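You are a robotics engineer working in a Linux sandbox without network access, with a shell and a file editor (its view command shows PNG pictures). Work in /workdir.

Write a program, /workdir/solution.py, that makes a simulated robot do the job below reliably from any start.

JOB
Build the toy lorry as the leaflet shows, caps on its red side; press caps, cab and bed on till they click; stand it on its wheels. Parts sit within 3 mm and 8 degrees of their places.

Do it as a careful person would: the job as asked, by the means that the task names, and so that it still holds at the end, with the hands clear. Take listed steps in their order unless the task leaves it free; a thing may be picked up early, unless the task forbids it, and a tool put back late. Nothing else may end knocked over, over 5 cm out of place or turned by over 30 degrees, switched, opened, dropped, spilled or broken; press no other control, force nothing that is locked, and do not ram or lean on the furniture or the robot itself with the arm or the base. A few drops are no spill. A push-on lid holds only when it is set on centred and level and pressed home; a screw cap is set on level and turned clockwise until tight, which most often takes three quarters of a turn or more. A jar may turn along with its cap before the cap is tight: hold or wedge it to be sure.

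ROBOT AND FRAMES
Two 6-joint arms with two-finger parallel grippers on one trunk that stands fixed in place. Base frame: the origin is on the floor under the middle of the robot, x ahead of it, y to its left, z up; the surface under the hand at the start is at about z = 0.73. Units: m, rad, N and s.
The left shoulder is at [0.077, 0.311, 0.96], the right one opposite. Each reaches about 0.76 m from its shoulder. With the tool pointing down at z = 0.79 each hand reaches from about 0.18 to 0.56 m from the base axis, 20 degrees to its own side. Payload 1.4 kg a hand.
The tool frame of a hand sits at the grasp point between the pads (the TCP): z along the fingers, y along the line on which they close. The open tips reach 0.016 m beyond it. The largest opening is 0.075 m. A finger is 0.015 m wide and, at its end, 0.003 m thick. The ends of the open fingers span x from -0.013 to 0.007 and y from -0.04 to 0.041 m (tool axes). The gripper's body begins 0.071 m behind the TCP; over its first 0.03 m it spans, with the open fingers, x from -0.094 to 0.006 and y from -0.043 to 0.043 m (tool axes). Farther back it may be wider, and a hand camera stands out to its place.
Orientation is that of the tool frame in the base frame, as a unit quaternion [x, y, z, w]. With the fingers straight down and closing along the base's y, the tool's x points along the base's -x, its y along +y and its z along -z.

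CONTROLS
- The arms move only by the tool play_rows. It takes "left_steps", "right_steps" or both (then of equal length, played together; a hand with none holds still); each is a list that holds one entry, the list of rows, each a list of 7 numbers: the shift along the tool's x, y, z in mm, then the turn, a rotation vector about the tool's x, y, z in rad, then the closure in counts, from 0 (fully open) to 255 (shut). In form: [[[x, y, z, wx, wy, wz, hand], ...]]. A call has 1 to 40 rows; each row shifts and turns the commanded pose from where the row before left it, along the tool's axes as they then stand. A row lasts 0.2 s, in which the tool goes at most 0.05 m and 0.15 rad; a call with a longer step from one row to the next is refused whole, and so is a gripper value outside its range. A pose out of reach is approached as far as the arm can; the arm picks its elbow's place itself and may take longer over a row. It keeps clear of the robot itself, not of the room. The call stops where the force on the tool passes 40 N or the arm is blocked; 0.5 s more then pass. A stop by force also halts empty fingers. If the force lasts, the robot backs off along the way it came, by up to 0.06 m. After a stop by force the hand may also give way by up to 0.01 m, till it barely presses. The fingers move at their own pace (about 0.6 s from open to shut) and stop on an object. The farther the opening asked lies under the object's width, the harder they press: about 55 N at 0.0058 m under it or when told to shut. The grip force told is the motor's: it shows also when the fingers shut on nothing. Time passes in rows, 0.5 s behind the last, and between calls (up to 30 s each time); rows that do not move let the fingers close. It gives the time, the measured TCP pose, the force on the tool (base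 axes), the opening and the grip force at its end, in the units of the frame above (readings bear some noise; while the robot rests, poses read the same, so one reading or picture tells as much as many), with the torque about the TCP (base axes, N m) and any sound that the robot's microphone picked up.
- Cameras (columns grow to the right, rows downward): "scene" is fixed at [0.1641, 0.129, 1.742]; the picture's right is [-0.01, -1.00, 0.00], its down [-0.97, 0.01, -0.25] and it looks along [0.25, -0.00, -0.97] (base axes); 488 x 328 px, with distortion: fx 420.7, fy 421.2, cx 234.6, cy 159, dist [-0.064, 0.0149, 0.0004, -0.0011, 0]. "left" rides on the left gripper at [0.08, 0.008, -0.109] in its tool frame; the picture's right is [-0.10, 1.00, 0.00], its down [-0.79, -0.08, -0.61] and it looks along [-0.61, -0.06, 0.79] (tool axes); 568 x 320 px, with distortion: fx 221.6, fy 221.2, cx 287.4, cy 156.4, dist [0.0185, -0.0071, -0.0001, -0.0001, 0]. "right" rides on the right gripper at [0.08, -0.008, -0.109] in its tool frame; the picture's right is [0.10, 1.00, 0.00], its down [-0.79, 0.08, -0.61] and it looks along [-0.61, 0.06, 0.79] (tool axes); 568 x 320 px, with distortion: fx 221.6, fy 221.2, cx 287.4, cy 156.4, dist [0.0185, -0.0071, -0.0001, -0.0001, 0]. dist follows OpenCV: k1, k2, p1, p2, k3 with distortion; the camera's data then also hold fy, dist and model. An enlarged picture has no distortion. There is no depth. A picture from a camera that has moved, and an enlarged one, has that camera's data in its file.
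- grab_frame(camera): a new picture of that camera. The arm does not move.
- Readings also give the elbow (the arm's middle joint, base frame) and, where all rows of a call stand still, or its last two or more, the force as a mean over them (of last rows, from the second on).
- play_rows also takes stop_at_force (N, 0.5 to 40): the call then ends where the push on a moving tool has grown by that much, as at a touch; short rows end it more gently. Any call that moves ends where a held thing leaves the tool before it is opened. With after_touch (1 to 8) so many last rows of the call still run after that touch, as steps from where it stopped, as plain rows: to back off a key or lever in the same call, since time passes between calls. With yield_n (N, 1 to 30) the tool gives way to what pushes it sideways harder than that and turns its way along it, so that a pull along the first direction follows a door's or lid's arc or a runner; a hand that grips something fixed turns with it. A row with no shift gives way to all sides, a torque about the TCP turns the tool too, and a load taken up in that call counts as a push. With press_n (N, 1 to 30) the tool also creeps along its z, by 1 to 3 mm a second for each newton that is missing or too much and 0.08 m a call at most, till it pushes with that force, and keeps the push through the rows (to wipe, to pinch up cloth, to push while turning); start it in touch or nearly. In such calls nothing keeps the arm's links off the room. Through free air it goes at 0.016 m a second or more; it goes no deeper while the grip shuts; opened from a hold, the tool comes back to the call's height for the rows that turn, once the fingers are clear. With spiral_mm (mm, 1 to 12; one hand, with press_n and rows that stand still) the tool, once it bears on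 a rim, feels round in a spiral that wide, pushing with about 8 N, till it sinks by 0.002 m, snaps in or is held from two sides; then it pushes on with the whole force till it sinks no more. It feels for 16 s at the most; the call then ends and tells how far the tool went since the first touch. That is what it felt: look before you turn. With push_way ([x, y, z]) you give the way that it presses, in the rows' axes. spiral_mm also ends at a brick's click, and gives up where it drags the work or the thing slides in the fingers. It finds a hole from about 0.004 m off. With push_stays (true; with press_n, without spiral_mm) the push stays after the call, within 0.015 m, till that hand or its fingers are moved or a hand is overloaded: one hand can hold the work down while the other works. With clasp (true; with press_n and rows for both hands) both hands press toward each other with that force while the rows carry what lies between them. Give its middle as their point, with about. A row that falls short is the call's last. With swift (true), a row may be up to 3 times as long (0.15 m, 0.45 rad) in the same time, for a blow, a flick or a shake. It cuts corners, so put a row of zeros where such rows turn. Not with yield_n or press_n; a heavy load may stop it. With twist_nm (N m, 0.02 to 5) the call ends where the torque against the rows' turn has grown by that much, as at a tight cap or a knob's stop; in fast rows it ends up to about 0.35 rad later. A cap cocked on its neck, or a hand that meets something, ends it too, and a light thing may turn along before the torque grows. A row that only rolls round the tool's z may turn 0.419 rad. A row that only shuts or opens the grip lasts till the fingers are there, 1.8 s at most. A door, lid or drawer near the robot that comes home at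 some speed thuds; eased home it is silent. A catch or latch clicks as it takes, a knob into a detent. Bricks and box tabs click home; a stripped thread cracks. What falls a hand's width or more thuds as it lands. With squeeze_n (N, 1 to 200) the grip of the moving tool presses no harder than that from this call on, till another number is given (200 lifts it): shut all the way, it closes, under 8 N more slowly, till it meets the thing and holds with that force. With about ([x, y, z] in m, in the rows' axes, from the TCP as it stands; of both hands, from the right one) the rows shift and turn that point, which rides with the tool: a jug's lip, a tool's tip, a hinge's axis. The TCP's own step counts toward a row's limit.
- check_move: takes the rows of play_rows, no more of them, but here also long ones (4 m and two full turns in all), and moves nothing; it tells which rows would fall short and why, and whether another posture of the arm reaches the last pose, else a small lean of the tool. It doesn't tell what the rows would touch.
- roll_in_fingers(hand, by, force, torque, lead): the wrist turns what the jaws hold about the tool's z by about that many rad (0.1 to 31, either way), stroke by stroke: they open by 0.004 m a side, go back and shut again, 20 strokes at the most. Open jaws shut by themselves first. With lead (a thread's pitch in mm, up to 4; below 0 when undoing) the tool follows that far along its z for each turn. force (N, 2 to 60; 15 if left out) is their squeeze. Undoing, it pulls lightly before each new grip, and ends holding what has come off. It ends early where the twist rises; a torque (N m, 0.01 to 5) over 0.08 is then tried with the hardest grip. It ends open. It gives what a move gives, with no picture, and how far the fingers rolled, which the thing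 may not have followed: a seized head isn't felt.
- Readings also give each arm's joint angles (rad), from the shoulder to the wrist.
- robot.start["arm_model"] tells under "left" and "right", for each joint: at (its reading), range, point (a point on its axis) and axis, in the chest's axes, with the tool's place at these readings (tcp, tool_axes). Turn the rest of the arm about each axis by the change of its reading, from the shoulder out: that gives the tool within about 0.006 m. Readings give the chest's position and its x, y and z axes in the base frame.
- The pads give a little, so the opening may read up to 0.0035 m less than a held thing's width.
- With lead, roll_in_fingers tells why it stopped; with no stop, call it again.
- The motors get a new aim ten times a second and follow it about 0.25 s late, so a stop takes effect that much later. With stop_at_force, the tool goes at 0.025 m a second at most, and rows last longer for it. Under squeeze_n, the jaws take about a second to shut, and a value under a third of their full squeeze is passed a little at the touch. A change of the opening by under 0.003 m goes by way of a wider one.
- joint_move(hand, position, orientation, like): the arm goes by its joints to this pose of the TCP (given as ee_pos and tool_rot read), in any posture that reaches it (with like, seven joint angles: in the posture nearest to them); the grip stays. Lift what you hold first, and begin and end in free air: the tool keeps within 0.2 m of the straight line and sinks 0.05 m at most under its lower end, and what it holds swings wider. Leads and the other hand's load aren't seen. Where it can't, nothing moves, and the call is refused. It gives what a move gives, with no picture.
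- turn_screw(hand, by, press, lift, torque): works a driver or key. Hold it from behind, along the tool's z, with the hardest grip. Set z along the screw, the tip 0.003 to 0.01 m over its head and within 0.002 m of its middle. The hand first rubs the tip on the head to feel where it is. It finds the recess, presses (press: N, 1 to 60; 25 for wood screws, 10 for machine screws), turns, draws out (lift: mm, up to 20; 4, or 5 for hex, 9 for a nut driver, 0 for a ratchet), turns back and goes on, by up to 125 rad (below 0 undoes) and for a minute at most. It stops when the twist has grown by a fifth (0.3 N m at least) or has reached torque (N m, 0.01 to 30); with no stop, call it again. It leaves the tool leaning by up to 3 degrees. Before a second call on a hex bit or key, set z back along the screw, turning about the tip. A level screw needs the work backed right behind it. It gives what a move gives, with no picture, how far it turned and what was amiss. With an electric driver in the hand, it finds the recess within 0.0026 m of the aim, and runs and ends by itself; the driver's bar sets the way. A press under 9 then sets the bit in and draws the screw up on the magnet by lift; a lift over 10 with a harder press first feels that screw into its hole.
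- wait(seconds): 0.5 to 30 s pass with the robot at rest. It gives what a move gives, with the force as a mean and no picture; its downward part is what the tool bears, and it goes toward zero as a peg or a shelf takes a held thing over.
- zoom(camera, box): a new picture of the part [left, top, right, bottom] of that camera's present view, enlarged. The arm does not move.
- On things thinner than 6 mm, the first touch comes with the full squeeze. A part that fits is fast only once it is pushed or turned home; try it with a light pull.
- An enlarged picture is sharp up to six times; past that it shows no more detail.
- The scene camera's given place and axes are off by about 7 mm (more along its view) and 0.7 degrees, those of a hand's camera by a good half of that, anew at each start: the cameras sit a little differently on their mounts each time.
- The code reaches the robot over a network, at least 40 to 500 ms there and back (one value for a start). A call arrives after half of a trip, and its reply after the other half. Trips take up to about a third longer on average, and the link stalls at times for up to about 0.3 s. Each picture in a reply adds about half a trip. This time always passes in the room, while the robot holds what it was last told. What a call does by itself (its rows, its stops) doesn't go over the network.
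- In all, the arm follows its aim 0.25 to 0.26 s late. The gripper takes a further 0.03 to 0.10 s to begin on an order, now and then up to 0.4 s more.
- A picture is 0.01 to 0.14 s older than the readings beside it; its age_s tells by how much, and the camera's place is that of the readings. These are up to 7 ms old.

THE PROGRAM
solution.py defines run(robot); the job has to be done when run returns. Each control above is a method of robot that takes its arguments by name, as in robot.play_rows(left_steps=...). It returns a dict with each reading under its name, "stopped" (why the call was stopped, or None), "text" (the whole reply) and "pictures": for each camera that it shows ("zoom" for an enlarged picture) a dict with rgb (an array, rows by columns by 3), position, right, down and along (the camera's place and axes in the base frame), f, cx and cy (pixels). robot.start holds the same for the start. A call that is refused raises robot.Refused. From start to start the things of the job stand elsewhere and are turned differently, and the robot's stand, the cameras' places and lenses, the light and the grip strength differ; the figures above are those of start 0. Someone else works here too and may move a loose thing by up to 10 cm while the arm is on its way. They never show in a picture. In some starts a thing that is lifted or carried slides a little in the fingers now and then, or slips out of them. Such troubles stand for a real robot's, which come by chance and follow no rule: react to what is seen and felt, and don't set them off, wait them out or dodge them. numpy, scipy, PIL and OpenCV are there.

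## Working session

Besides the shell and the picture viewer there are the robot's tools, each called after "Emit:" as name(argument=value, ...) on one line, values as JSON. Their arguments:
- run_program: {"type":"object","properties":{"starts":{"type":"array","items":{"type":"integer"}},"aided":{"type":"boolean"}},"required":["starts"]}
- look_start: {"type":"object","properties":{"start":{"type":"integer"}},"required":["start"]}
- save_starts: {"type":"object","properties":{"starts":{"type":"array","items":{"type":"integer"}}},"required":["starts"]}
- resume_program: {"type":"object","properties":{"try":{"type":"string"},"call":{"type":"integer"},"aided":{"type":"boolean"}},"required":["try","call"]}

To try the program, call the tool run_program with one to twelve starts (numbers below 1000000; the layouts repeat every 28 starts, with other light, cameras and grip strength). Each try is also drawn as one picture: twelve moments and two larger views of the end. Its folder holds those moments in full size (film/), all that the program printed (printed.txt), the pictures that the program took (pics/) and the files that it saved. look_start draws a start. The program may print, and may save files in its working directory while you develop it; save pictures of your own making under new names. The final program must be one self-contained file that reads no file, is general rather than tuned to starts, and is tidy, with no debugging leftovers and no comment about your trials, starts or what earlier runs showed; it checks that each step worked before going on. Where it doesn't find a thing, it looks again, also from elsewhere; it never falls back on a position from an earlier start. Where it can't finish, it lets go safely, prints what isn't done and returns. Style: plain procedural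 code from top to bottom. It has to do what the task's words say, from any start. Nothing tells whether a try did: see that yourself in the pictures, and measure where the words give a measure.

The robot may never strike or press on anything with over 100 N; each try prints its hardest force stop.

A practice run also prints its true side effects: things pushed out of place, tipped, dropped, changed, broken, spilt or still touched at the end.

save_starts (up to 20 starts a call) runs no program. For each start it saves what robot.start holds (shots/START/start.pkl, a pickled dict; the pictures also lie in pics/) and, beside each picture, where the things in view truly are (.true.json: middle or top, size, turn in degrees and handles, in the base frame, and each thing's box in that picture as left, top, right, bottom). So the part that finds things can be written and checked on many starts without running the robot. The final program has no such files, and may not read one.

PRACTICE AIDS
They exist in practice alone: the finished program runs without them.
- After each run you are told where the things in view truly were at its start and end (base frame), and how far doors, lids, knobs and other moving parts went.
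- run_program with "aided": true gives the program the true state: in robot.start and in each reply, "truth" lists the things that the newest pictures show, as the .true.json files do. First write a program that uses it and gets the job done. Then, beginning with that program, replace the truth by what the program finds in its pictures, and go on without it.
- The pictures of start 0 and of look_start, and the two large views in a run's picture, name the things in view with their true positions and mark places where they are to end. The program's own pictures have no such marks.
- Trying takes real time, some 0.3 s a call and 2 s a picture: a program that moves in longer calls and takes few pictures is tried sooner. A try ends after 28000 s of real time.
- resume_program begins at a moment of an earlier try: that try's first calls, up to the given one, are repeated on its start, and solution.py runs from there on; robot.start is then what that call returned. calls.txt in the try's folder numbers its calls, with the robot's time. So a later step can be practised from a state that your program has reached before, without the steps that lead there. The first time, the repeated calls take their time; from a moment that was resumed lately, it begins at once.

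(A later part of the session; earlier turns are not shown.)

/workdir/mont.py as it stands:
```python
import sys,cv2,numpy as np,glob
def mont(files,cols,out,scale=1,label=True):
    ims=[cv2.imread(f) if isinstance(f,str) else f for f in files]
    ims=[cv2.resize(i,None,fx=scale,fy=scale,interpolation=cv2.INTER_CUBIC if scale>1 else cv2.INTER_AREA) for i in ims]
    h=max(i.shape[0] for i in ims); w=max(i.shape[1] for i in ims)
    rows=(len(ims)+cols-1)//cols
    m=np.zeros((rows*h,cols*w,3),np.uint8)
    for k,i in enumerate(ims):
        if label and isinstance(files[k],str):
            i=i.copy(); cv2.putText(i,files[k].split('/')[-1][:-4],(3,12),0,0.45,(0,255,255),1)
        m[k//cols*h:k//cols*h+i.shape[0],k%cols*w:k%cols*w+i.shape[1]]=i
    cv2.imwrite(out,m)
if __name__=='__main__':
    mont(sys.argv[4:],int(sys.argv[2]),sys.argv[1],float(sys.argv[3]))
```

```bash
cd /workdir && cat src/70_planning.py src/80_handling.py
```

```text
# ---------------------------------------------------------------- choosing a grip and a posture
# A place lists the poses on its parent at which a part may end, each with a cost. From `rise` above
# them the part is clear of the axle or the pegs; it may be let go up to `slide` above them.

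FINGER_ENDS = np.array([(7, 0, 16), (-4.9, 0, 16), (-9, 0, 7)]) * MM
BEST_UP = leaning((0, 0, 0), 0, 15 * DEG)[2, :3]
RELEASE_OPENING = 10 * MM
LOOK_HEIGHT = 35 * MM
CAMERA_ON_TOOL = np.array([80, 0, -109]) * MM
MAKESHIFT, HIDDEN, EASY, HARD, DETOUR = 8, 10, 25, 45, 8


@functools.lru_cache(None)
def turns(kind):
    """The turns about its own z that leave a part looking the same."""
    step = 15 if kind in ROUND else 180 if kind == "bed" else 360
    return [pose(R=turn_z(angle * DEG)) for angle in range(0, 360, step)]


@functools.lru_cache(None)
def symmetries(kind):
    over = pose((0, 0, HEIGHT[kind]), turn_x(np.pi))
    return turns(kind) + [turn @ over for turn in turns(kind) if kind in ("wheel", "spacer")]


def pinches(kind):
    """Frames on a part along whose y the fingers can close, each with the width there and a cost."""
    width, across, upright = WIDTH[kind] / MM, turn_z(np.pi / 2), np.eye(3)
    if kind in ROUND:
        listed = [((0, 0, 7), upright, width, 0), ((5.5, 0, 11), upright, width, MAKESHIFT)]
    elif kind == "chassis":
        listed = [((x, 0, 11), upright, width, min((x / 12)**2, MAKESHIFT)) for x in (0, -15, 15, -60, 60)]
    elif kind == "cab":
        listed = [((0, 0, 27), upright, width, 0), ((0, 0, 20), across, 60, 3)]
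        listed += [(at, upright, width, MAKESHIFT) for at in ((-24, 0, 42), (24, 0, 22))]
    else:
        listed = [((x, 0, 21), upright, width, abs(x) / 6) for x in (0, -36, 36)]
        listed += [((x, 25, 26), upright, 4, MAKESHIFT) for x in (-30, 0, 30)]
        listed += [((48, y, 26), across, 4, MAKESHIFT) for y in (-6, 6)]
    return [(pose(np.multiply(at, MM), R), width * MM, cost) for at, R, width, cost in listed]


def skews(kind, width):
    """Small turns of the hand that the part follows as the fingers shut, each with a cost."""
    tilt, twist = min(20 * DEG, 8 * MM / width), (5 if kind in ROUND else 12) * DEG
    return [(pose(R=turn_z(b * twist) @ turn_x(a * tilt)), 2 * abs(a) + 2 * abs(b) * (kind not in ROUND))
            for a in (0, -1, 1) for b in (0, -1, 1)]


def grips(thing, makeshift):
    """Ways to hold a thing as it lies: the tool's pose on it before the fingers shut (entry) and after (T).

    The makeshift ones, near an edge or askew, serve to fetch a part that lies where it is hard to reach."""
    up, found = where(thing)[2, :3].round(), []
    floor = (corners_of(thing, np.eye(4)) @ up).min() + (3.5 if thing.kind == "cap" else 2.5) * MM
    leans = [*range(-180, 180, 5 if makeshift else 10), 45, 52, 53.5, 58]
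    for (frame, width, cost), side, lean in itertools.product(pinches(thing.kind), (0, np.pi), leans):
        opening = wide_enough(width, (13 if makeshift else 18) * MM)
        ends = np.vstack([FINGER_ENDS + (0, y, 0) for y in (-opening / 2, opening / 2)])
        square = frame @ leaning((0, 0, 0), side, lean * DEG) @ pose(-PINCH)
        from_side = thing.kind == "chassis" and abs(square[:3, 1] @ up) > 0.9 and abs(np.cos(lean * DEG)) > 0.4
        if (square[:3, 2] @ up < -0.45 or from_side) and (makeshift or cost < MAKESHIFT):
            for skew, extra in skews(thing.kind, width)[:None if makeshift and not from_side else 1]:
                turn = frame @ skew @ inverse(frame)
                entry = turn @ square
                if not from_side:
                    entry = shifted(entry, max(floor - (apply(entry, ends) @ up).min(), 0) * up)
                found.append(Record(entry=entry, T=inverse(turn) @ entry, width=width, opening=opening,
                                    cost=cost + extra + makeshift * MAKESHIFT / 2))
    return found


def is_level(T):
    return T[2, 2] > -0.3


def way_out(T, rise):
    """Two steps from the tool pose T: one that draws the fingers clear, and one to where the hand can look from."""
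    if is_level(T):
        return np.array([-20 * MM * T[:3, 2], -35 * MM * T[:3, 2] + 80 * MM * UP])
    return np.outer([rise, rise + LOOK_HEIGHT], UP)


def height_of(thing):
    return np.ptp(corners_of(thing, where(thing))[:, 2])


def strain(arm, q):
    """A cost that grows as a joint nears its end; endless beyond."""
    read = q - arm.x[OFFSET]
    room = np.minimum(np.minimum(q, read) - JOINT_LOW, JOINT_HIGH - np.maximum(q, read)) - [0, 0, 0, 0, 0.12, 0]
    return np.inf if room.min() < 0.03 else np.sum(0.12 / room)


def crowding(scene, arm, q, on_tool):
    """A cost that grows as the arm comes near things; endless where it would touch them."""
    free = freedom(scene, arm_spheres(arm.hand, q, on_tool))
    return np.inf if free.min() < 0.1 else np.sum(2 * np.maximum(1 - free, 0) / free**2)


def is_hidden(scene, T, point):
    """Whether something stands between this point and the camera of a hand at T."""
    cone = np.linspace((*point, 2 * MM), (*apply(T, CAMERA_ON_TOOL), 12 * MM), 24)
    return freedom(scene, cone[3:]).min() < 0


def best_stance(arm, scene, on_tool, options, rise, slide=None, watched=None):
    """The cheapest of these (cost, tool pose, item) to come in to. A part that is put has a slide."""
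    def path_cost(stance):
        heights = np.linspace(stance.low, rise, 2 + int((rise - stance.low) / (25 * MM)))
        steps = list(np.outer([*heights, rise + LOOK_HEIGHT], UP))
        if is_level(stance.T):
            steps = steps[:1 if slide is None else None] + list(steps[0] + way_out(stance.T, rise))
        worst = 0
        for q in (joints_toward(arm, shifted(stance.T, step)) for step in steps):
            if worst < np.inf:
                worst = max(worst, crowding(scene, arm, q, on_tool) + strain(arm, q) / 2)
        if worst == np.inf or watched is None:
            return worst
        return worst + HIDDEN * sum(is_hidden(scene, shifted(stance.T, step), watched) for step in steps[:-1]) / (len(steps) - 1)

    stances = []
    for cost, T, item in options:
        cost += 8 * norm(T[2, :3] - BEST_UP)**2 + strain(arm, joint_angles(arm.hand, shifted(T, rise * UP))) / 4
        for low in np.arange(0, (slide or 0) + MM, 6 * MM) if cost < np.inf else ():
            lowest = strain(arm, joint_angles(arm.hand, shifted(T, low * UP)))
            stances.append((cost + low / (15 * MM) + lowest / 4, Record(T=T, item=item, low=low)))
    return cheapest(stances, path_cost)


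def wide_enough(width, spare):
    return min(width + spare, FULL_OPENING)


def plan_pick(arm, thing, grip, scene):
    """The cost of taking the thing with this grip, and the stance, whose item is the thing's turn that suits best."""
    T, corners = where(thing), corners_of(thing, where(thing))
    options = [(0, T @ turn @ grip.entry, turn) for turn in symmetries(thing.kind)
               if T[2, :3] @ turn[:3, :3] @ T[2, :3] > 0.97]
    top = None if is_level(T @ grip.entry) else (*corners.mean(0)[:2], corners[:, 2].max())
    return best_stance(arm, scene, hand_spheres(round(grip.opening / MM)), options, height_of(thing), watched=top)


def plan_put(arm, place, grip, scene, slack=0):
    """The cost of bringing a part held with this grip to the place, and the stance, whose item is its pose there."""
    frame = where(place.parent)
    on_tool = hand_spheres(round(wide_enough(grip.width, RELEASE_OPENING) / MM))
    options = [(cost, frame @ T @ grip.T, T) for cost, T in place.poses]
    return best_stance(arm, scene, on_tool, options, place.rise, place.slide + slack)


def scene_at(w, arm, thing, without=()):
    return obstacles(w, arm, ROOM_TO_WORK, [base_of(w, thing)], without)


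def ways_to_take(w, thing, makeshift, without=()):
    """Each arm with each grip on the thing that it can come in to, and what that costs."""
    found = []
    for arm in w.arms.values():
        scene = scene_at(w, arm, thing, without)
        for grip in grips(thing, makeshift):
            cost = grip.cost + 0.7 * (arm is not w.busy) + w.variety * w.dice.random()
            found.append((cost + plan_pick(arm, thing, grip, scene)[0], (arm, grip)))
    return [way for way in found if way[0] < np.inf]


def plan_move(w, thing, place, without=(), ways=None):
    """The cheapest way for one arm to take the thing to the place, as if the things in `without` were gone."""
    scenes = {arm: obstacles(w, arm, ROOM_TO_WORK, [base_of(w, place.parent)], [thing, *without])
              for arm in w.arms.values()}
    ways = ways_to_take(w, thing, False, without) if ways is None else ways
    cost, way = cheapest(ways, lambda way: plan_put(way[0], place, way[1], scenes[way[0]])[0])
    arm, grip = way or (None, None)
    return Record(cost=cost, thing=thing, place=place, arm=arm, grip=grip)


# ---------------------------------------------------------------- the places of the parts

MIDDLE = (0.38, 0)
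STOPS = (MIDDLE, (0.38, 0.22), (0.38, -0.22))


def place_on_axle(kind, axle, height):
    rise = AXLE_LENGTH - height
    return Record(kind=kind, parent=axle, poses=[(0, pose((0, 0, height)) @ turn) for turn in turns(kind)],
                  rise=rise, slide=0 if kind == "cap" else np.clip(rise - 25 * MM, 0, 42 * MM), clicks=kind == "cap")


def place_for_chassis(jig, height):
    red_side_up = pose((0, -AXLE_HEIGHT, JIG_TOP + height + CHASSIS_WIDTH / 2), turn_x(-np.pi / 2))
    return Record(kind="chassis", parent=jig, poses=[(0, pose(R=turn_z(a)) @ red_side_up) for a in (0, np.pi)],
                  rise=AXLE_LENGTH - height, slide=30 * MM, clicks=False)


def place_on_deck(kind, chassis):
    poses = [(0, pose((ON_DECK_X[kind], 0, CHASSIS_DECK)) @ turn) for turn in turns(kind)]
    return Record(kind=kind, parent=chassis, poses=poses, rise=PEG_LENGTH, slide=0, clicks=True)


def place_on_table(w, thing, spots):
    poses = [(cost, T @ turn) for cost, T in spots if cost < np.inf for turn in turns(thing.kind)]
    return Record(kind=thing.kind, parent=w.table, poses=poses, rise=10 * MM, slide=0, clicks=False)


def free_spots(w, thing, rests, around):
    """For each rest and turn, the best free pose near the point `around` on the part of the table where the kit lay."""
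    scene = obstacles(w, w.busy, 70 * MM, [w.table], [thing])
    points, found = load_spheres(w, thing, np.eye(4))[:, :3], []
    grid = [(20 * norm(np.subtract(spot, around)), spot)
            for spot in itertools.product(np.arange(0.2, 0.7, 0.025), np.arange(-0.4, 0.41, 0.025))]
    for rest in rests:
        for yaw in range(0, 360, 360 if thing.kind in ROUND and abs(rest[2, 2]) > 0.9 else 30):
            T = pose(R=turn_z(yaw * DEG)) @ rest

            def lack_of_room(spot):
                spheres = np.pad(apply(T, points) + (*spot, TABLE_Z), ((0, 0), (0, 1)))
                if (spheres[:, :2] @ w.bench[:, :2].T + w.bench[:, 2]).max() > 10 * MM:
                    return np.inf
                free = freedom(scene, spheres)[1:].min()
                return 12 * max(1 - free, 0)**2 if free > 0.15 else np.inf

            cost, spot = cheapest(grid, lack_of_room)
            if spot is not None:
                found.append((cost, shifted(T, (*spot, 0))))
    return found


# ---------------------------------------------------------------- choosing the next move


def cost_of(move):
    return move.cost


def least_cost(ways):
    return min([cost for cost, _ in ways], default=np.inf)


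def plan_stop(w, thing, rests, later, without=()):
    """The cheapest move of the thing to a free spot on the table; later() gives the cost of what is to follow."""
    moves, now = [], (thing.parent, thing.T)
    ways = ways_to_take(w, thing, False, without)
    if least_cost(ways) > EASY / 2 and not children(w, thing):
        ways += ways_to_take(w, thing, True, without)
    for around in STOPS:
        spots = []
        for cost, T in free_spots(w, thing, rests, around):
            thing.parent, thing.T = w.table, T
            spots.append((cost + later(), T))
            thing.parent, thing.T = now
        moves.append(plan_move(w, thing, place_on_table(w, thing, spots), without, ways))
        if moves[-1].cost < least_cost(ways) + EASY:
            break
    return min(moves, key=cost_of)


def plan_route(w, things, place, without):
    """The first move on the cheapest route of one of these things to the place: straight, or by way of the table."""
    options = [(20 * norm(where(thing)[:2, 3] - where(place.parent)[:2, 3]) + 5 * thing.failures, thing)
               for thing in things]
    straight = functools.lru_cache(None)(lambda thing: plan_move(w, thing, place, without))
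    best = straight(cheapest(options, lambda thing: straight(thing).cost)[1] or things[0])
    for _, thing in sorted(options, key=lambda option: option[0]):
        if best.cost > (EASY if best.place is place else HARD):
            stop = plan_stop(w, thing, w.rests[thing.kind][:1],
                             lambda: DETOUR + plan_move(w, thing, place, without).cost, without)
            best = min(best, stop, key=cost_of)
    return best


def cost_when_built(w, thing):
    """What it would cost to take the thing with the whole stack on the jig."""
    stack = add_thing(w, "stack", w.jig, np.eye(4), spread(0, 0))
    cost = least_cost(ways_to_take(w, thing, False))
    drop_thing(w, stack)
    return cost


def next_move(w, things, plan):
    """The move that plan(without) gives; where other loose parts are in its way, one that clears a part away."""
    move = plan([])
    others = [thing for kind in PARTS for thing in loose(w, kind) if thing not in things and not children(w, thing)]
    if move.cost < HARD or not others:
        return move
    wanted = plan(others)

    def cost_with(other):
        without = [thing for thing in others if thing is not other]
        taking = plan_pick(wanted.arm, wanted.thing, wanted.grip, scene_at(w, wanted.arm, wanted.thing, without))[0]
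        return plan_move(w, wanted.thing, wanted.place, without, [(taking, (wanted.arm, wanted.grip))]).cost

    if wanted.cost + 2 * DETOUR < move.cost:
        blocker = max(others, key=cost_with)
        aside = plan_stop(w, blocker, w.rests[blocker.kind][:1], lambda: cost_with(blocker) - wanted.cost)
        return aside if aside.cost < np.inf else move
    return move


# ---------------------------------------------------------------- taking and putting

SEARCH = np.array([0, 0, 1.5, -1.5, 3, -3]) * MM
PRESSES = (7, 11, 16, 22)
AXLE_TIPS_Z = TABLE_Z + JIG_TOP + AXLE_LENGTH
SEATED, ROLLED, SWAYED = spread(0.3, (0.5, 0.5, 0)), spread((4, 4, 0), (0, 0, 1)), spread(0, (0.4, 0.4, 0))


def stand_off(w, arm, T):
    """Travels to the pose from which the hand goes in and to which it comes back, and looks round."""
    travel(w, arm, joints_toward(arm, T))
    arm.way_back = [T]
    look_round(w, arm)


def back_out(w, arm):
    glide(w, arm, *arm.way_back)
    arm.way_back = []


def need_room(arm, scene, T, opening):
    q = joints_toward(arm, T)
    if strain(arm, q) + crowding(scene, arm, q, hand_spheres(round(opening / MM))) == np.inf:
        raise Setback("the hand has no room to go in")


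def come_in(w, arm, aim, about, steps):
    """Brings the tool to each of these steps away from aim() and looks from there. Gives what it saw last."""
    for step in steps:
        glide(w, arm, shifted(aim(), step))
        seen = measure_all(w, picture(w, arm, about()))
    return seen


def settle(w, arm, goal, tolerance):
    """Corrects the tool's pose until it is at the goal. The height counts half."""
    for _ in range(4):
        if norm(difference(goal, where(arm)) * (1, 1, 0.5, 0.03, 0.03, 0.04)) > tolerance:
            glide(w, arm, goal)


def take_hold(w, arm, thing, grip):
    """Shuts the fingers, which centre the thing and turn it square to them."""
    set_opening(w, arm, 0)
    if not 0.9 * grip.width - 2.5 * MM < arm.opening < grip.width + 2 * MM:
        thing.failures += 1
        loosen(w, thing, lying_spread(thing.kind, where(thing)) / 10)
        raise Setback(f"the fingers missed the {thing.kind}")
    hand_over(w, thing, arm)
    loosen(w, thing, spread((0.3, 10, 0.3), (10, 0.7, 10)))
    bound = [1, 3, 5]
    weight = np.diag(spread(0.2, 0.3)[bound]**-2)
    miss = difference(inverse(grip.T), thing.T)[bound]
    learn(w, np.eye(len(w.P))[rows_of(w, thing)[bound]], weight, weight @ miss)
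    arm.width = grip.width


def check_on(w, arm, thing, shown=False):
    """Looks closely at a thing that is to be taken. True once it has shown; it is lost if its place shows without it."""
    if thing in w.things:
        view = picture(w, arm, corners_of(thing, where(thing)))
        if thing in measure_all(w, view):
            return True
        if (shown and thing.kind == "spacer") or not is_gone(w, view, thing, colour_masks(view)[thing.kind]):
            return shown
    lose(w, thing, "is not where it was")


def pick(w, arm, thing, grip):
    def aim():
        return where(thing) @ grip.entry

    call_on(w, arm)
    _, stance = plan_pick(arm, thing, grip, scene_at(w, arm, thing))
    thing.T = thing.T @ stance.item
    clear, far = way_out(aim(), height_of(thing))
    lift = norm(clear)
    if base_of(w, thing) is w.jig and not children(w, thing):
        lift = AXLE_TIPS_Z - corners_of(thing, where(thing))[:, 2].min()
    set_opening(w, arm, grip.opening)
    stand_off(w, arm, shifted(aim(), far))
    shown = check_on(w, arm, thing)
    need_room(arm, scene_at(w, arm, thing), aim(), arm.opening)
    for step in [(clear + far) / 2, clear] if is_level(aim()) else [clear]:
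        glide(w, arm, shifted(aim(), step))
        shown = check_on(w, arm, thing, shown)
    if not shown:
        lose(w, thing, "does not show under the fingers")
    arm.way_back.insert(0, shifted(aim(), clear))
    glide(w, arm, shifted(aim(), 5 * MM * clear / norm(clear)))
    for tolerance in (1.5 * MM, 2.2 * MM):
        check_on(w, arm, thing, shown)
        settle(w, arm, aim(), tolerance)
    take_hold(w, arm, thing, grip)
    arm.way_back = [shifted(where(arm), (lift + 15 * MM) * UP)]
    back_out(w, arm)
    measure_all(w, picture(w, arm, corners_of(thing, where(thing))))


def height_above(arm, T):
    return where(arm)[2, 3] - T[2, 3]


def has_clicked(w):
    return "snap" in w.heard or "click" in w.heard


def press_home(w, arm, home, rise):
    """Presses harder and harder until there is a click, as long as the part is neither on a rim nor beside its seat."""
    for force in PRESSES:
        if has_clicked(w):
            break
        push_down(w, arm, force)
        if not -3 * MM < height_above(arm, home) < rise - 3.5 * MM:
            break
    push_down(w, arm, 0)
    return has_clicked(w)


def need_lorry(w, place, seen):
    """The lorry rolls easily: where it is along its length shows by its wheels and caps."""
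    if place.parent.kind == "chassis" and not any(thing.kind in ROUND and thing.parent is place.parent for thing in seen):
        lose(w, place.parent, "is not where it stood")


def enter(w, arm, aim, about, place):
    """Lowers the held part onto the axle or the pegs. If it bears on their ends, tries again close by."""
    for offset in SEARCH:
        seen = come_in(w, arm, aim, about, np.outer(place.rise + np.array([11, 5]) * MM, UP))
        need_lorry(w, place, seen)
        if children(w, arm)[0] not in seen:
            continue
        sight = camera_pose(arm)[:3, 2] * (1, 1, 0)
        least_sure = 2 * where(w.jig)[:3, 0] if place.kind == "chassis" else sight / norm(sight)
        goal = shifted(aim(), offset * least_sure)
        settle(w, arm, shifted(goal, (place.rise + 4 * MM) * UP), 1.2 * MM)
        glide(w, arm, *[shifted(goal, (place.rise - depth * MM) * UP) for depth in (-1, 10.5)])
        if place.clicks:
            is_on = press_home(w, arm, goal, place.rise)
        else:
            if height_above(arm, goal) < place.rise - 2.5 * MM:
                glide(w, arm, shifted(goal, (place.rise - 17 * MM) * UP))
            is_on = height_above(arm, goal) < place.rise - 7 * MM
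        for thing in [place.parent] if place.parent.kind != "jig" else w.axles:
            loosen(w, thing, ROLLED if thing.kind == "chassis" else SWAYED)
        if is_on:
            return
    raise Setback(f"the {place.kind} does not go on")


def put(w, arm, thing, place):
    def aim():
        return where(place.parent) @ stance.item @ inverse(thing.T)

    def about():
        return np.vstack([corners_of(thing, T) for T in (where(thing), where(place.parent) @ stance.item)])

    base, opening = base_of(w, place.parent), wide_enough(arm.width, RELEASE_OPENING)
    held = Record(T=inverse(thing.T), width=arm.width)
    _, stance = plan_put(arm, place, held, obstacles(w, arm, ROOM_TO_WORK, [base]), 12 * MM * (base is w.table))
    if stance is None:
        raise Setback(f"the {thing.kind} lies badly in the fingers")
    stand_off(w, arm, shifted(aim(), (place.rise + LOOK_HEIGHT) * UP))
    seen = measure_all(w, picture(w, arm, about()))
    seen += come_in(w, arm, aim, about, [(place.rise + 22 * MM) * UP])
    need_lorry(w, place, seen)
    need_room(arm, obstacles(w, arm, ROOM_TO_WORK, [base]), shifted(aim(), stance.low * UP), opening)
    if base is w.table:
        come_in(w, arm, aim, about, [place.rise * UP])
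        glide(w, arm, shifted(aim(), -4 * MM * UP))
    else:
        w.heard, w.brought = "", stance.item
        enter(w, arm, aim, about, place)
        if not place.clicks:
            glide(w, arm, shifted(aim(), stance.low * UP))
    push_down(w, arm, 0)
    seat(w, thing, place.parent, stance.item, spread((4, 4, 0.3), (0.3, 0.3, 3)) if base is w.table else SEATED)
    arm.way_back = [shifted(where(arm), step) for step in way_out(where(arm), max(place.rise - stance.low, height_of(thing)))]
    set_opening(w, arm, opening)
    back_out(w, arm)


def free_hand(w):
    """After a setback: takes the hand back out the way it came, and puts what it holds on the table."""
    arm = w.busy
    if arm.way_back:
        push_down(w, arm, 0)
        if not children(w, arm):
            set_opening(w, arm, wide_enough(arm.opening, RELEASE_OPENING))
        back_out(w, arm)
    for thing in children(w, arm):
        w.brought = None
        spots = [(cost + 10 * (1 - T[2, 2]), T)
                 for around in STOPS for cost, T in free_spots(w, thing, w.rests[thing.kind], around)]
        put(w, arm, thing, place_on_table(w, thing, spots))
```

```bash
cd /workdir && cat src/90_run.py src/dev.py t_replay.py v/grab.py
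```

```text
# ---------------------------------------------------------------- the steps of the leaflet

STACK = (("wheel", 0), ("spacer", 14), ("chassis", 28), ("spacer", 72), ("wheel", 86), ("cap", 101.5))
STANDING = pose((0, 0, 15.5 * MM))
ATTEMPTS, MOST_MOVES = 8, 6


def carry_out(w, move):
    pick(w, move.arm, move.thing, move.grip)
    put(w, move.arm, move.thing, move.place)


def bring_near(w):
    """Parts that the growing stack would put out of reach are first laid where they are easy to take."""
    for thing in loose(w, "wheel") + loose(w, "spacer") + loose(w, "cap"):
        later = functools.partial(cost_when_built, w, thing)
        for _ in range(MOST_MOVES):
            if thing not in w.things or not is_sure(thing) or later() < EASY:
                break
            move = next_move(w, [thing], functools.partial(plan_stop, w, thing, w.rests[thing.kind][:1], later))
            if move.cost == np.inf:
                break
            carry_out(w, move)


def turns_up_loose(w, kind):
    """Whether more parts of the kind lie on the table than should be left."""
    left = PARTS[kind] - sum(thing.kind == kind and thing.parent is not w.table for thing in w.things)
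    search(w, kind, left + 1)
    return sum(map(is_sure, loose(w, kind))) > left


def part_at(w, place):
    """The part that is where one was last brought to this place, or near there. None if there is none."""
    if w.brought is None:
        return None
    there = [thing for thing in children(w, place.parent)
             if thing.kind == place.kind and norm(thing.T[:3, 3] - w.brought[:3, 3]) < 30 * MM]
    thing = there[0] if there else add_thing(w, place.kind, place.parent, w.brought, SEATED)
    if place.clicks and has_clicked(w):
        measure_all(w, picture(w, w.busy, corners_of(thing, where(thing))))
        return thing
    for doubt in (spread(0, 0), spread((2, 2, 10), (4, 4, 0))):
        loosen(w, thing, doubt)
        if look_for(w, thing):
            return thing
    if there:
        seat(w, thing, place.parent, w.brought, SEATED)
        if not turns_up_loose(w, place.kind):
            return thing
    drop_thing(w, thing)
    w.brought = None
    return None


def fit_part(w, place):
    """Brings a part to the place, with such moves before as that takes, and checks that it is home."""
    for _ in range(MOST_MOVES):
        there = part_at(w, place)
        if there and (has_clicked(w) if place.clicks else abs(there.T[2, 3] - w.brought[2, 3]) < 3 * MM):
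            return
        things = [there] if there else find(w, place.kind)
        move = next_move(w, things, functools.partial(plan_route, w, things, place))
        if move.cost == np.inf:
            search(w, place.kind, len(things) + 1)
            raise Setback(f"no hand can bring a {place.kind} to its place")
        carry_out(w, move)
    raise Setback(f"the {place.kind} does not get home")


def fit_on_axle(w, kind, number, height):
    fit_part(w, place_on_axle(kind, w.axles[number], height))


def fit_chassis(w, height):
    fit_part(w, place_for_chassis(w.jig, height))


def model_lorry(w, chassis):
    """From now on the wheels and caps go with the chassis, which hangs in the play of their bores when it stands."""
    for thing in [thing for thing in w.things if thing.kind in ROUND or thing.parent is chassis]:
        if thing in w.things:
            drop_thing(w, thing)
    play = spread((0.4, 1.2, 0.3 if is_standing(w, chassis) else 3), (1.5, 0, 1.5))
    for x, (kind, height) in itertools.product((-AXLE_X, AXLE_X), STACK):
        if kind != "chassis":
            hang = (1.5 if kind == "wheel" else 0.5) * MM
            add_thing(w, kind, chassis, pose((x, (50 - height) * MM, AXLE_HEIGHT + hang), turn_x(np.pi / 2)), play)
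    for kind in w.on_deck:
        add_thing(w, kind, chassis, place_on_deck(kind, chassis).poses[0][1], SEATED)
    w.rests["chassis"] = [STANDING]


def is_standing(w, chassis):
    return chassis.parent is w.table and chassis.T[2, 2] > 0.98


def stand_lorry(w):
    """Stands the lorry on its wheels, if it isn't, where the cab and the bed are easy to bring. Gives its chassis."""
    def cost_of_deck():
        return sum(min(plan_move(w, thing, place_on_deck(kind, chassis)).cost, HARD) / 4
                   for kind in ("cab", "bed") for thing in loose(w, kind)[:1])

    chassis = ([thing for thing in children(w, w.jig) if thing.kind == "chassis"] or find(w, "chassis"))[0]
    if not children(w, chassis):
        model_lorry(w, chassis)
    if not is_standing(w, chassis):
        move = next_move(w, [chassis], functools.partial(plan_stop, w, chassis, [STANDING], cost_of_deck))
        if move.cost == np.inf:
            raise Setback("no hand can lift the lorry")
        carry_out(w, move)
        if move.thing is not chassis:
            return stand_lorry(w)
        model_lorry(w, chassis)
        if not look_for(w, chassis):
            lose(w, chassis, "does not stand where it was put")
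    return chassis


def fit_on_deck(w, kind):
    fit_part(w, place_on_deck(kind, stand_lorry(w)))
    w.on_deck.append(kind)


def clear_hands(w):
    for arm in w.arms.values():
        park(w, arm)


def leaflet_steps():
    steps = [("find the jig and the parts", survey), ("bring the far parts near", bring_near)]
    for layer, (kind, height) in enumerate(STACK, 1):
        if kind == "chassis":
            steps.append(("put the chassis on the axles", fit_chassis, height * MM))
        else:
            steps += [(f"put a {kind} on axle {number + 1} (layer {layer})", fit_on_axle, kind, number, height * MM)
                      for number in (0, 1)]
    steps.append(("stand the lorry on its wheels", stand_lorry))
    return steps + [(f"press the {kind} on", fit_on_deck, kind) for kind in ("cab", "bed")]


def persist(w, step, *details):
    """Does a step. After a setback it frees the hand and tries again, each time with more variety."""
    w.brought, w.heard = None, ""
    for attempt in range(ATTEMPTS):
        w.variety = 2 * attempt
        try:
            free_hand(w)
            step(w, *details)
            return True
        except Exception as trouble:
            print(f"Setback: {trouble}.")
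    return False


def new_world(robot):
    w = Record(robot=robot, things=[], arms={}, P=np.zeros((48, 48)), heard="", on_deck=[], variety=0,
               dice=np.random.default_rng(0), last_seen={},
               rests={kind: [resting(kind, np.eye(3))] for kind in [*PARTS, "jig"]})
    at_rest = robot.wait(seconds=2)
    for number, hand in enumerate(HANDS):
        lens, tool = robot.grab_frame(camera=hand)["pictures"][hand], reading_pose(at_rest, hand)
        q = joint_angles(hand, tool)
        w.busy = w.arms[hand] = Record(
            kind="arm", hand=hand, x=np.zeros(24), rows=24 * number + np.arange(24), q=q, aim=q, way=np.zeros(6),
            adrift=False, way_back=[], closure=0, lens=lens, gains=np.ones(3), mount=inverse(tool) @ picture_pose(lens))
    start_filter(w)
    take_readings(w, at_rest)
    w.table = add_thing(w, "table", None, pose((0, 0, TABLE_Z)), spread(0, 0))
    add_thing(w, "stand", None, np.eye(4), spread(0, 0))
    return w


def run(robot):
    w, steps = new_world(robot), leaflet_steps()
    while steps and persist(w, *steps[0][1:]):
        steps.pop(0)
    if not persist(w, clear_hands):
        steps.append(("take the hands clear",))
    print("Not done: " + "; ".join(step[0] for step in steps) if steps else "The lorry is built and stands on its wheels.")
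import pickle, time, sys, traceback, types
np.set_printoptions(precision=1, suppress=True, linewidth=200)
NAMES={'toy wheel':'wheel','short spacer':'spacer','red cap':'cap','lorry chassis':'chassis','lorry cab':'cab','load bed':'bed','steel axle':'axle'}
DEV=Record(calls=0,truth=[],t=0,log=open('log.txt','w'),texts=open('texts.txt','w'),shots=True,seen='',place=None,step=0)
sys.modules['rec']=types.ModuleType('rec'); sys.modules['rec'].Record=Record; Record.__module__='rec'
def restore(robot,path):
    DEV.calls,DEV.step,w=pickle.load(open(path,'rb')); w.robot=Spy(robot); return w
def say(*a):
    print('%4d %5.0f'%(DEV.calls,DEV.t),*a,file=DEV.log,flush=True)
class Spy:
    def __init__(s,robot): s.r=robot; s.start=robot.start; s.Refused=robot.Refused
    def __getattr__(s,name):
        def call(**k):
            DEV.calls+=1
            if DEV.calls>1250: raise TooLong()
            r=getattr(s.r,name)(**k); DEV.t=r.get('t',DEV.t)
            if r.get('truth'): DEV.truth=r['truth']
            if name!='zoom': print(DEV.calls,name,{a:b for a,b in k.items() if 'steps' not in a},r['text'],file=DEV.texts,flush=True)
            if r.get('stopped'): say('STOPPED',r['stopped'])
            for l in r['text'].splitlines():
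                if l.startswith('heard'): say('HEARD',l)
            return r
        return call
def true_of(t):
    c=where(t)@np.r_[0,0,0.051 if t.kind=='axle' else 0.0125 if t.kind=='chassis' else HEIGHT[t.kind]/2,1]
    L=[x for x in DEV.truth if NAMES.get(x['name'])==t.kind]
    if not L: return None,c[:3]
    return min(L,key=lambda x:norm(np.array(x['centre'])-c[:3])),c[:3]
def wrap(name,before=None,after=None):
    f=globals()[name]
    def g(*a,**k):
        if before: before(*a,**k)
        r=f(*a,**k)
        if after: after(r,*a,**k)
        return r
    globals()[name]=g
def dump(w,name):
    r=w.robot; w.robot=None
    pickle.dump((DEV.calls,DEV.step,w),open(name,'wb')); w.robot=r
def overlay(w,view):
    im=np.clip(255*(np.clip(view.rgb[:,:,::-1],0,255)/255)**0.7,0,255).astype(np.uint8).copy(); C=camera_pose(view.arm)
    for t in w.things:
        if t.kind in PLAINEST_FIRST and t.shapes:
            p,n,k,sh=outline(view,t,inverse(C)@where(t),solids_in_view(w,view,t))
            for u in pixels(view,p): cv2.circle(im,tuple(int(x) for x in np.rint(u)),1,(0,255,0),-1)
    cv2.imwrite('o%04d.jpg'%view.call,im,[cv2.IMWRITE_JPEG_QUALITY,85])
def _pic(v,w,arm,about=None): v.call=DEV.calls
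wrap('picture',after=_pic)
def _fit(r,w,view,thing,*a,**k): thing.last=r and tuple(round(float(x),2) for x in (r.support,r.surprise,r.share))
wrap('fit',after=_fit)
def _ma(r,w,view):
    if DEV.shots and hasattr(w,'jig'): overlay(w,view)
    DEV.seen=' '.join('%s%s%.2f/%.1f'%(t.kind[:3],'+' if t in r else '-',*t.last[:2]) for t in w.things if getattr(t,'last',None) and (t.last[2]>0.3 or t in r))
wrap('measure_all',after=_ma)
def relerr(w,arm):
    s=''
    for t in children(w,arm):
        P=DEV.place
        if P is None or P.parent is w.table: continue
        o=P.parent if P.parent.kind!='jig' else w.axles[0]
        (a,ca),(b,cb)=true_of(t),true_of(o)
        if a and b:
            R=turn_z(b['yaw']*DEG-yaw_of(where(o))) if o.kind=='chassis' else np.eye(3)
            s+=' err%s tilt%s/%s'%((R@(ca-cb)-(np.array(a['centre'])-b['centre']))/MM,a['tilt'],b['tilt'])
    return s
def _ci(r,w,arm,aim,about,steps):
    miss=difference(shifted(aim(),steps[-1]),where(arm))
    say(' in h%.0f miss'%(norm(steps[-1])/MM),miss[:3]/MM,relerr(w,arm),'|',DEV.seen)
wrap('come_in',after=_ci)
def _co(r,w,arm,thing,*a): say(' check',r,'tool z %.0f'%((where(arm)[2,3]-TABLE_Z)/MM),'|',DEV.seen)
wrap('check_on',after=_co)
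def _an(r,w,view,thing,found):
    if r is not found: say('NUDGED',thing.kind,difference(r.pose,where(thing))/np.r_[[MM]*3,[DEG]*3],'%.2f/%.1f -> %.2f/%.1f'%(found.support,found.surprise,r.support,r.surprise))
wrap('after_nudge',after=_an)
def _st0(w,arm,goal,tol): DEV.c0=DEV.calls
def _st(r,w,arm,goal,tol): say(' settled',DEV.calls-DEV.c0,difference(goal,where(arm))[:3]/MM)
wrap('settle',_st0,_st)
def _ha(r,arm,T): say(' height %.1f of %.1f'%(r/MM,DEV.place.rise/MM),'side',(where(arm)-T)[:2,3]/MM,'F',arm.force)
wrap('height_above',after=_ha)
def _pd(r,w,arm,force):
    P=DEV.place; t=children(w,arm)
    say(' push',force,'F',arm.force,'at',(inverse(where(P.parent))@where(t[0]))[:3,3]/MM if P and t else '')
wrap('push_down',after=_pd)
def _pick(w,arm,thing,grip): DEV.place=None; say('PICK',thing.kind,arm.hand,where(thing)[:3,3]*1000,'up',where(thing)[2,:3],'dir',thing.direction,'gripcost %.1f w%.0f'%(grip.cost,grip.width/MM))
def _picked(r,w,arm,thing,grip): say(' held',arm.opening/MM,difference(thing.T,inverse(grip.T))[:3]/MM,difference(thing.T,inverse(grip.T))[3:]/DEG,thing.last)
wrap('pick',_pick,_picked)
def _so(r,w,arm,T): say(' at lean %.0f q'%(np.arccos(-T[2,2])/DEG),(arm.q/DEG).round(),'|',DEV.seen)
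wrap('stand_off',after=_so)
def _put(w,arm,thing,place,*a): DEV.place=place; say('PUT',thing.kind,'on',place.parent.kind)
wrap('put',_put)
def _lf(r,w,thing): say(' look_for',thing.kind,r,thing.T[:3,3]/MM,DEV.seen)
wrap('look_for',after=_lf)
def table_list(w): return ' '.join('%s%d(%.0f,%.0f%s)'%(t.kind[:3],t.seen,*(t.T[:2,3]*1000),'' if t.T[2,2]>0.9 else ' up%s'%t.T[2,:3].round()) for t in children(w,w.table))
def _se0(w,kind,count): DEV.c1=DEV.calls
def _se(r,w,kind,count):
    if DEV.calls>DEV.c1: say('SEARCHED',kind,count,'calls',DEV.calls-DEV.c1,table_list(w))
wrap('search',_se0,_se)
def _sv(r,w): say('SURVEY',table_list(w))
wrap('survey',after=_sv)
def _nm0(*a): DEV.cpu=time.process_time()
def _nm(r,*a): say('MOVE cost %.1f'%r.cost,(r.thing.kind,r.place.parent.kind) if r.cost<np.inf else '','cpu %.0f'%(time.process_time()-DEV.cpu))
wrap('next_move',_nm0,_nm)
def _as(r,w,view,thing,found,deg):
    if r is not found: say('SLID',thing.kind,difference(inverse(where(view.arm))@r.pose,thing.T)/np.r_[[MM]*3,[DEG]*3],'%.2f/%.1f -> %.2f/%.1f'%(found.support,found.surprise,r.support,r.surprise))
wrap('after_slide',after=_as)
def _ti(r,w,view,kind,starts,unseen):
    if r and hasattr(w,'bench'): say('NOTICED',kind,r.T[:3,3]/MM,r.T[2,:3],r.seen,r.last)
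wrap('take_in',after=_ti)
_persist=persist
def persist(w,step,*d):
    def guarded(w,*d):
        try: return step(w,*d)
        except (Setback,w.robot.Refused): raise
        except Exception: say('CRASH',traceback.format_exc()); raise TooLong()
    return _persist(w,guarded,*d)
def _fh0(f):
    def g(w):
        try: return f(w)
        except (Setback,w.robot.Refused): raise
        except Exception: say('CRASH',traceback.format_exc()); raise TooLong()
    return g
free_hand=_fh0(free_hand)
class TooLong(BaseException): pass
def _ps(w,step,*d): say('STEP',DEV.step,step.__name__,*d,'cpu %.0f'%time.process_time()); dump(w,'w%04d.pkl'%DEV.calls); DEV.step+=1
wrap('persist',_ps)
def _sb(self,*a): Exception.__init__(self,*a); say('SETBACK',*a)
Setback.__init__=_sb
DEV.mv=open('moves.txt','w')
def _pl0(w,arm,aims): DEV.q0,DEV.a0=arm.q.copy(),arm.aim.copy()
def _pl(r,w,arm,aims): print(DEV.calls,int(arm.hand=='left'),len(aims),len(children(w,arm)),*np.r_[DEV.q0,DEV.a0,aims[max(len(aims)-2,0)],arm.aim,arm.q,arm.force].round(5),file=DEV.mv,flush=True)
wrap('play',_pl0,_pl)
_run,_new_world,_steps=run,new_world,leaflet_steps
def run(robot):
    global new_world,leaflet_steps
    if RESUME:
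        w=restore(robot,'/workdir/runs/'+RESUME); new_world=lambda r:w; leaflet_steps=lambda first=DEV.step:_steps()[first:]
    try: _run(Spy(robot))
    except TooLong: say('GAVE UP')
RESUME=None
"""replay(run_dir, upto_call): restores the last dumped state before that call and replays the recorded replies."""
import sys,os,re,json,glob,ast,types,pickle
os.makedirs('/workdir/v/rp',exist_ok=True); os.chdir('/workdir/v/rp')
src=open(os.environ.get('CORE','/workdir/core.py')).read()+'\n'+open(os.environ.get('DEVF','/workdir/src/dev.py')).read()
exec(compile(src,'/workdir/v/dev_all.py','exec'),globals()); open('/workdir/v/dev_all.py','w').write(src)
sys.path.insert(0,'/workdir'); from mont import mont
class Stop(BaseException): pass
class Replay:
    start=None
    class Refused(Exception): pass
    def __init__(s,d,upto):
        s.d=d; s.upto=upto; s.T={}
        for m in re.finditer(r'^(\d+) (\w+) (\{.*?\}) (.*?)(?=^\d+ \w+ \{|\Z)',open(d+'/texts.txt').read(),re.S|re.M): s.T[int(m[1])]=(m[2],m[4])
        s.names={int(l.split()[0]):l.split()[3] for l in open(d+'/calls.txt')}
        fs=sorted([f[:-5] for f in glob.glob(d+'/pics/*.json') if '/000_' not in f and 'true' not in f],key=lambda f:int(f.split('/')[-1].split('_')[0]))
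        s.pics=dict(zip([n for n in sorted(s.names) if s.names[n] in('zoom','grab_frame')],fs))
    def __getattr__(s,name):
        def call(**k):
            n=DEV.calls
            if n>s.upto: raise Stop()
            if s.names[n]!=name: print('DIVERGED at',n,name,s.names[n]); raise Stop()
            if name in('zoom','grab_frame'):
                cam='zoom' if name=='zoom' else k['camera']; f=s.pics[n]
                j=json.load(open(f+'.json')); j['rgb']=cv2.imread(f+'.png')[:,:,::-1]
                return dict(text='',stopped=None,pictures={cam:j})
            text=s.T[n][1]; r=dict(text=text,stopped=None)
            for l in text.splitlines():
                if l.startswith('stopped'): r['stopped']=l
                elif ': ' in l:
                    a,b=l.split(': ',1)
                    try: r[a]=ast.literal_eval(b)
                    except Exception: pass
            return r
        return call
LAST=Record()
def _keep(v,w,arm,about=None): LAST.view=v; LAST.w=w; LAST.before=pickle.dumps((v,Record(**{**w.__dict__,'robot':None}))); 
wrap('picture',after=_keep)
def state_at(run,call,quiet=True):
    """(view, w) as they were right after picture `call` was taken."""
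    d='/workdir/runs/'+run; fs=[f for f in sorted(glob.glob(d+'/w*.pkl')) if int(f[-8:-4])<call]
    if not quiet: DEV.log=sys.stdout
    w=restore(Replay(d,call),fs[-1])
    try:
        for st in _steps()[DEV.step:]: persist(w,*st[1:])
    except Stop: pass
    return pickle.loads(LAST.before)
def show(w,view,name,fits=()):
    im=np.clip(255*(np.clip(view.rgb[:,:,::-1],0,255)/255)**0.7,0,255).astype(np.uint8).copy(); C=camera_pose(view.arm)
    for t,T,col in [(t,where(t),(0,255,0)) for t in w.things if t.kind in PLAINEST_FIRST]+[(t,T,(255,0,255)) for t,T in fits]:
        p,n,k,sh=outline(view,t,inverse(C)@T,solids_in_view(w,view,t))
        for u in pixels(view,p): cv2.circle(im,tuple(int(x) for x in np.rint(u)),1,col,-1)
    cv2.imwrite('/workdir/v/'+name,im)
def brief(f): return f and 'sup %.2f sur %.1f share %.2f n %d con %.2f'%(f.support,f.surprise,f.share,f.count,f.contrast)
def state(run,call):
    return pickle.load(open('/workdir/runs/%s/w%04d.pkl'%(run,call),'rb'))[2]
def why(w,thing,top=6):
    rows=[]
    for arm in w.arms.values():
        sc=scene_at(w,arm,thing)
        for g in grips(thing):
            for turn in symmetries(thing.kind):
                T0=where(thing)
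                if T0[2,:3]@turn[:3,:3]@T0[2,:3]<0.97: continue
                T=T0@turn@g.T; res=[]
                on=hand_spheres(round(wide_enough(g.width,SPARE_OPENING)/MM))
                for h in [0*UP,*way_out(T,height_of(thing))]:
                    Th=shifted(T,h); q=joint_angles(arm.hand,Th); room=np.minimum(q-JOINT_LOW,JOINT_HIGH-q)-[0,0,0,0,.12,0]
                    fr=freedom(sc,arm_spheres(arm.hand,q,on)); res.append((room.min()-9*(q[2]<0.25),room.argmin(),fr.min(),fr.argmin(),q))
                bad=sum(max(0.03-r[0],0)*10+max(0.35-r[2],0)*0.3 for r in res)
                rows.append((bad,arm.hand,g.cost,g.width,np.round(T[:3,2],2).tolist(),np.round(T[:2,0],1).tolist(),[(round(float(r[0]),2),int(r[1]),round(float(r[2]),2),sc.poses[r[3]][:3,3].round(2).tolist()) for r in res]))
    for r in sorted(rows,key=lambda r:r[0])[:top]: print('%.2f %s c%.0f w%.3f'%r[:4],*r[4:])
def got(run,call): return pickle.load(open('/workdir/v/st/%s_%s.pkl'%(run,call),'rb'))
# usage: grab.py run call [call...]  -> v/st/run_call.pkl
import sys
exec(open('/workdir/t_replay.py').read())
os.makedirs('/workdir/v/st',exist_ok=True)
for c in sys.argv[2:]:
    pickle.dump(state_at(sys.argv[1],int(c)),open('/workdir/v/st/%s_%s.pkl'%(sys.argv[1],c),'wb'))
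```

```bash
cd /workdir && cp core.py v/core_026.py && cp src/dev.py v/dev_026.py && rm -rf src_bak4 && cp -r src src_bak4 && ls runs | tail -12 && grep -n "" runs/026_start12/log.txt | sed -n '1,400p' | awk -F: '{ $1=""; print }' | awk '$1>=170 && $1<=260' | cut -c1-220
```

```text
023_start5
023_start6
023_start8
024_start8
025_start8
026_start1
026_start11
026_start12
026_start13
026_start37
026_start5
026_start6
  170   200  height 97.1 of 98.0 side [7.6 5.9] F [1.5 0.3 3.4]
  170   200  height 97.1 of 98.0 side [7.6 5.9] F [1.5 0.3 3.4]
  174   203  in h103 miss [-0.8 -0.1 -0.3]  err[-0.3  0.1  0.3] tilt0/0 | whe+0.98/0.8 axl+0.88/0.4 spa+1.00/0.2 spa+1.00/0.2
  174   203  settled 0 [-0.8 -0.1 -1.3]
  175   204  height 87.5 of 98.0 side [-1.  -1.2] F [0.6 1.1 0.8]
  176   205  height 78.9 of 98.0 side [0.6 0.4] F [1.1 1.2 0.5]
  178   208  push 0 F [ 0.7 -0.2 -0.3] at [ 0.8  1.1 17.1]
  185   222  look_for spacer True [ 0.2  0.1 13.9] jig+1.00/1.1 whe+1.00/1.0 whe+0.98/1.6 spa+0.93/0.5 spa+0.95/1.1
  185   222 STEP 6 fit_chassis 0.028 cpu 44
  185   222 MOVE cost 19.0 ('chassis', 'jig') cpu 0
  185   222 PICK chassis left [293.7  70.8 730. ] up [-0. -0.  1.] dir 15.0 gripcost 0.0 w44
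  188   226  at lean 0 q [-49.  31. 106.  41.   3.  34.] | jig+1.00/0.9 whe+0.97/1.2 cha-0.01/0.2 axl+1.00/1.1 axl+0.91/0.5 spa+1.00/0.3
  189   226 SETBACK the chassis is not where it was
  190   228  push 0 F [ 0.1 -0.1 -0.5] at 
  195   235 NOTICED chassis [386.4  86.4   0. ] [-0. -0.  1.] 1 (0.73, 0.01, 0.8)
  196   235 SEARCHED chassis 1 calls 4 bed11(355,-271) jig36(495,-29) whe17(434,376) whe14(290,385) cab20(558,-293) lea0(573,17 up[0. 1. 0.]) cap6(401,-408) cap7(293,-146) spa21(531,172) spa9(208,235) cha3(386,87)
  196   235 MOVE cost 20.5 ('chassis', 'jig') cpu 0
  196   235 PICK chassis left [386.2  86.7 730. ] up [-0. -0.  1.] dir 15.0 gripcost 0.0 w44
  199   241  at lean 0 q [-38.  41.  88.  49.   3.  46.] | whe+0.95/0.7 cha+0.81/0.5
  200   241  check True tool z 82 | whe+0.94/0.5 spa+1.00/0.3 cha+0.82/0.5
  202   243  check True tool z 45 | cha+0.82/0.7
  204   244  check True tool z 25 | cha+0.83/1.2
  205   246  settled 1 [ 1.3  0.1 -0.2]
  206   246  check True tool z 21 | cha+0.92/1.3
  206   246  settled 0 [ 0.9 -0.6 -0.1]
  209   249  held 43.3 [-0.9 -0.  -0.9] [-0.  -0.6  0.2] (0.92, 0.89, 0.51)
  209   249 PUT chassis on jig
  211   255  at lean 90 q [-56.  53. 103. -69. -54.  91.] | jig+1.00/1.1 whe+0.92/1.2 whe+0.98/1.2 axl+1.00/0.4 axl+0.95/1.1 spa+0.75/0.1 spa+0.88/0.9 cha+0.89/4.1
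  214   257  in h106 miss [ 2.4 -1.3  3.6]  err[ -0.2 -22.4   0.3] tilt90/0 | jig+1.00/1.2 whe+0.98/1.3 whe+0.97/0.9 axl+0.89/0.3 axl+0.92/0.9 spa+0.87/0.4 spa+0.87/0.5 cha+0.88/4.8
  218   260  in h89 miss [-0.1  0.8  1.3]  err[ -0.7 -22.4  -0.4] tilt90/0 | jig+1.00/1.2 whe+0.97/0.2 whe+0.97/0.6 axl+0.90/0.1 axl+0.94/0.6 spa+0.87/0.3 spa+0.80/0.1 cha+0.86/0.2
  218   260  settled 0 [-0.1  0.8  0.3]
  219   261  height 83.5 of 84.0 side [ 2.  -3.8] F [-1.8  1.   2.4]
  219   261  height 83.5 of 84.0 side [ 2.  -3.8] F [-1.8  1.   2.4]
  223   264  in h89 miss [-0.   0.3 -3.4]  err[ -1.  -21.6   0.3] tilt90/0 | jig+1.00/0.9 whe+0.95/0.7 whe+0.98/0.7 axl+0.91/0.2 axl+0.91/0.4 spa+0.87/0.4 spa+0.90/0.3 cha+0.82/0.1
  227   267  settled 4 [-1.5 -0.3 -0.2]
  228   268  height 82.0 of 84.0 side [ 0.8 -2.7] F [-1.4  1.2  1.9]
  228   268  height 82.0 of 84.0 side [ 0.8 -2.7] F [-1.4  1.2  1.9]
  232   271  in h89 miss [-0.4 -0.7 -4.1]  err[ -1.4 -21.6   0. ] tilt90/0 | jig+1.00/0.9 whe+1.00/0.5 whe+0.98/0.6 axl+1.00/0.1 axl+0.96/0.2 spa+0.87/0.0 spa+0.90/0.2 cha+0.84/4.7
  233   272  settled 1 [-0.5 -0.  -0.2]
  234   273  height 81.1 of 84.0 side [-0.3 -2. ] F [-1.2  0.9  2.5]
  235   274  height 80.6 of 84.0 side [ 2.7 -3.2] F [0.1 0.  3.8]
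  239   276  in h89 miss [ 0.4 -1.2  1.3]  err[ -1.  -22.4   0.6] tilt90/0 | jig+1.00/1.4 whe+0.98/1.7 whe+0.96/1.3 axl+0.89/0.4 axl+0.94/0.9 spa+1.00/0.2 spa+0.77/0.4 cha+0.86/0.1
  241   279  settled 2 [ 0.4  0.5 -1.5]
  242   280  height 83.6 of 84.0 side [ 1.3 -1.4] F [-0.2  0.9  1.8]
  242   280  height 83.6 of 84.0 side [ 1.3 -1.4] F [-0.2  0.9  1.8]
  246   282  in h89 miss [1.8 0.3 1.5]  err[ -0.6 -21.7  -0.7] tilt90/0 | jig+1.00/1.0 whe+0.98/2.3 whe+0.95/1.3 axl+0.90/0.4 axl+0.97/0.5 spa+0.93/0.7 spa+0.87/0.5 cha+0.85/0.1
  250   286  settled 4 [-0.   0.2 -1.4]
  251   287  height 82.7 of 84.0 side [ 0.6 -2.3] F [-0.7  1.   3.1]
  251   287  height 82.7 of 84.0 side [ 0.6 -2.3] F [-0.7  1.   3.1]
  255   289  in h89 miss [-2.  -0.8  0.1]  err[ -0.7 -22.5  -0.2] tilt90/0 | jig+1.00/1.1 whe+0.97/2.1 whe+1.00/1.1 axl+1.00/0.1 axl+0.93/0.1 spa+0.93/0.3 spa+0.90/0.5 cha+0.87/0.1
  259   293  settled 4 [0.  0.6 0.4]
  260   294  height 82.4 of 84.0 side [ 0.6 -2.4] F [-0.8  1.4  4.4]
  260   294  height 82.4 of 84.0 side [ 0.6 -2.4] F [-0.8  1.4  4.4]
  260   294 SETBACK the chassis does not go on
```

```bash
cd /workdir && ls runs/026_start12/o01[89]* runs/026_start12/o020* | tr '\n' ' '; python3 mont.py v/m.png 3 0.55 $(ls runs/026_start12/o019[0-9].jpg runs/026_start12/o020[0-9].jpg)
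```

```text
runs/026_start12/o0181.jpg runs/026_start12/o0185.jpg runs/026_start12/o0188.jpg runs/026_start12/o0189.jpg runs/026_start12/o0195.jpg runs/026_start12/o0199.jpg runs/026_start12/o0200.jpg runs/026_start12/o0202.jpg runs/026_start12/o0204.jpg runs/026_start12/o0206.jpg runs/026_start12/o0209.jpg 
```

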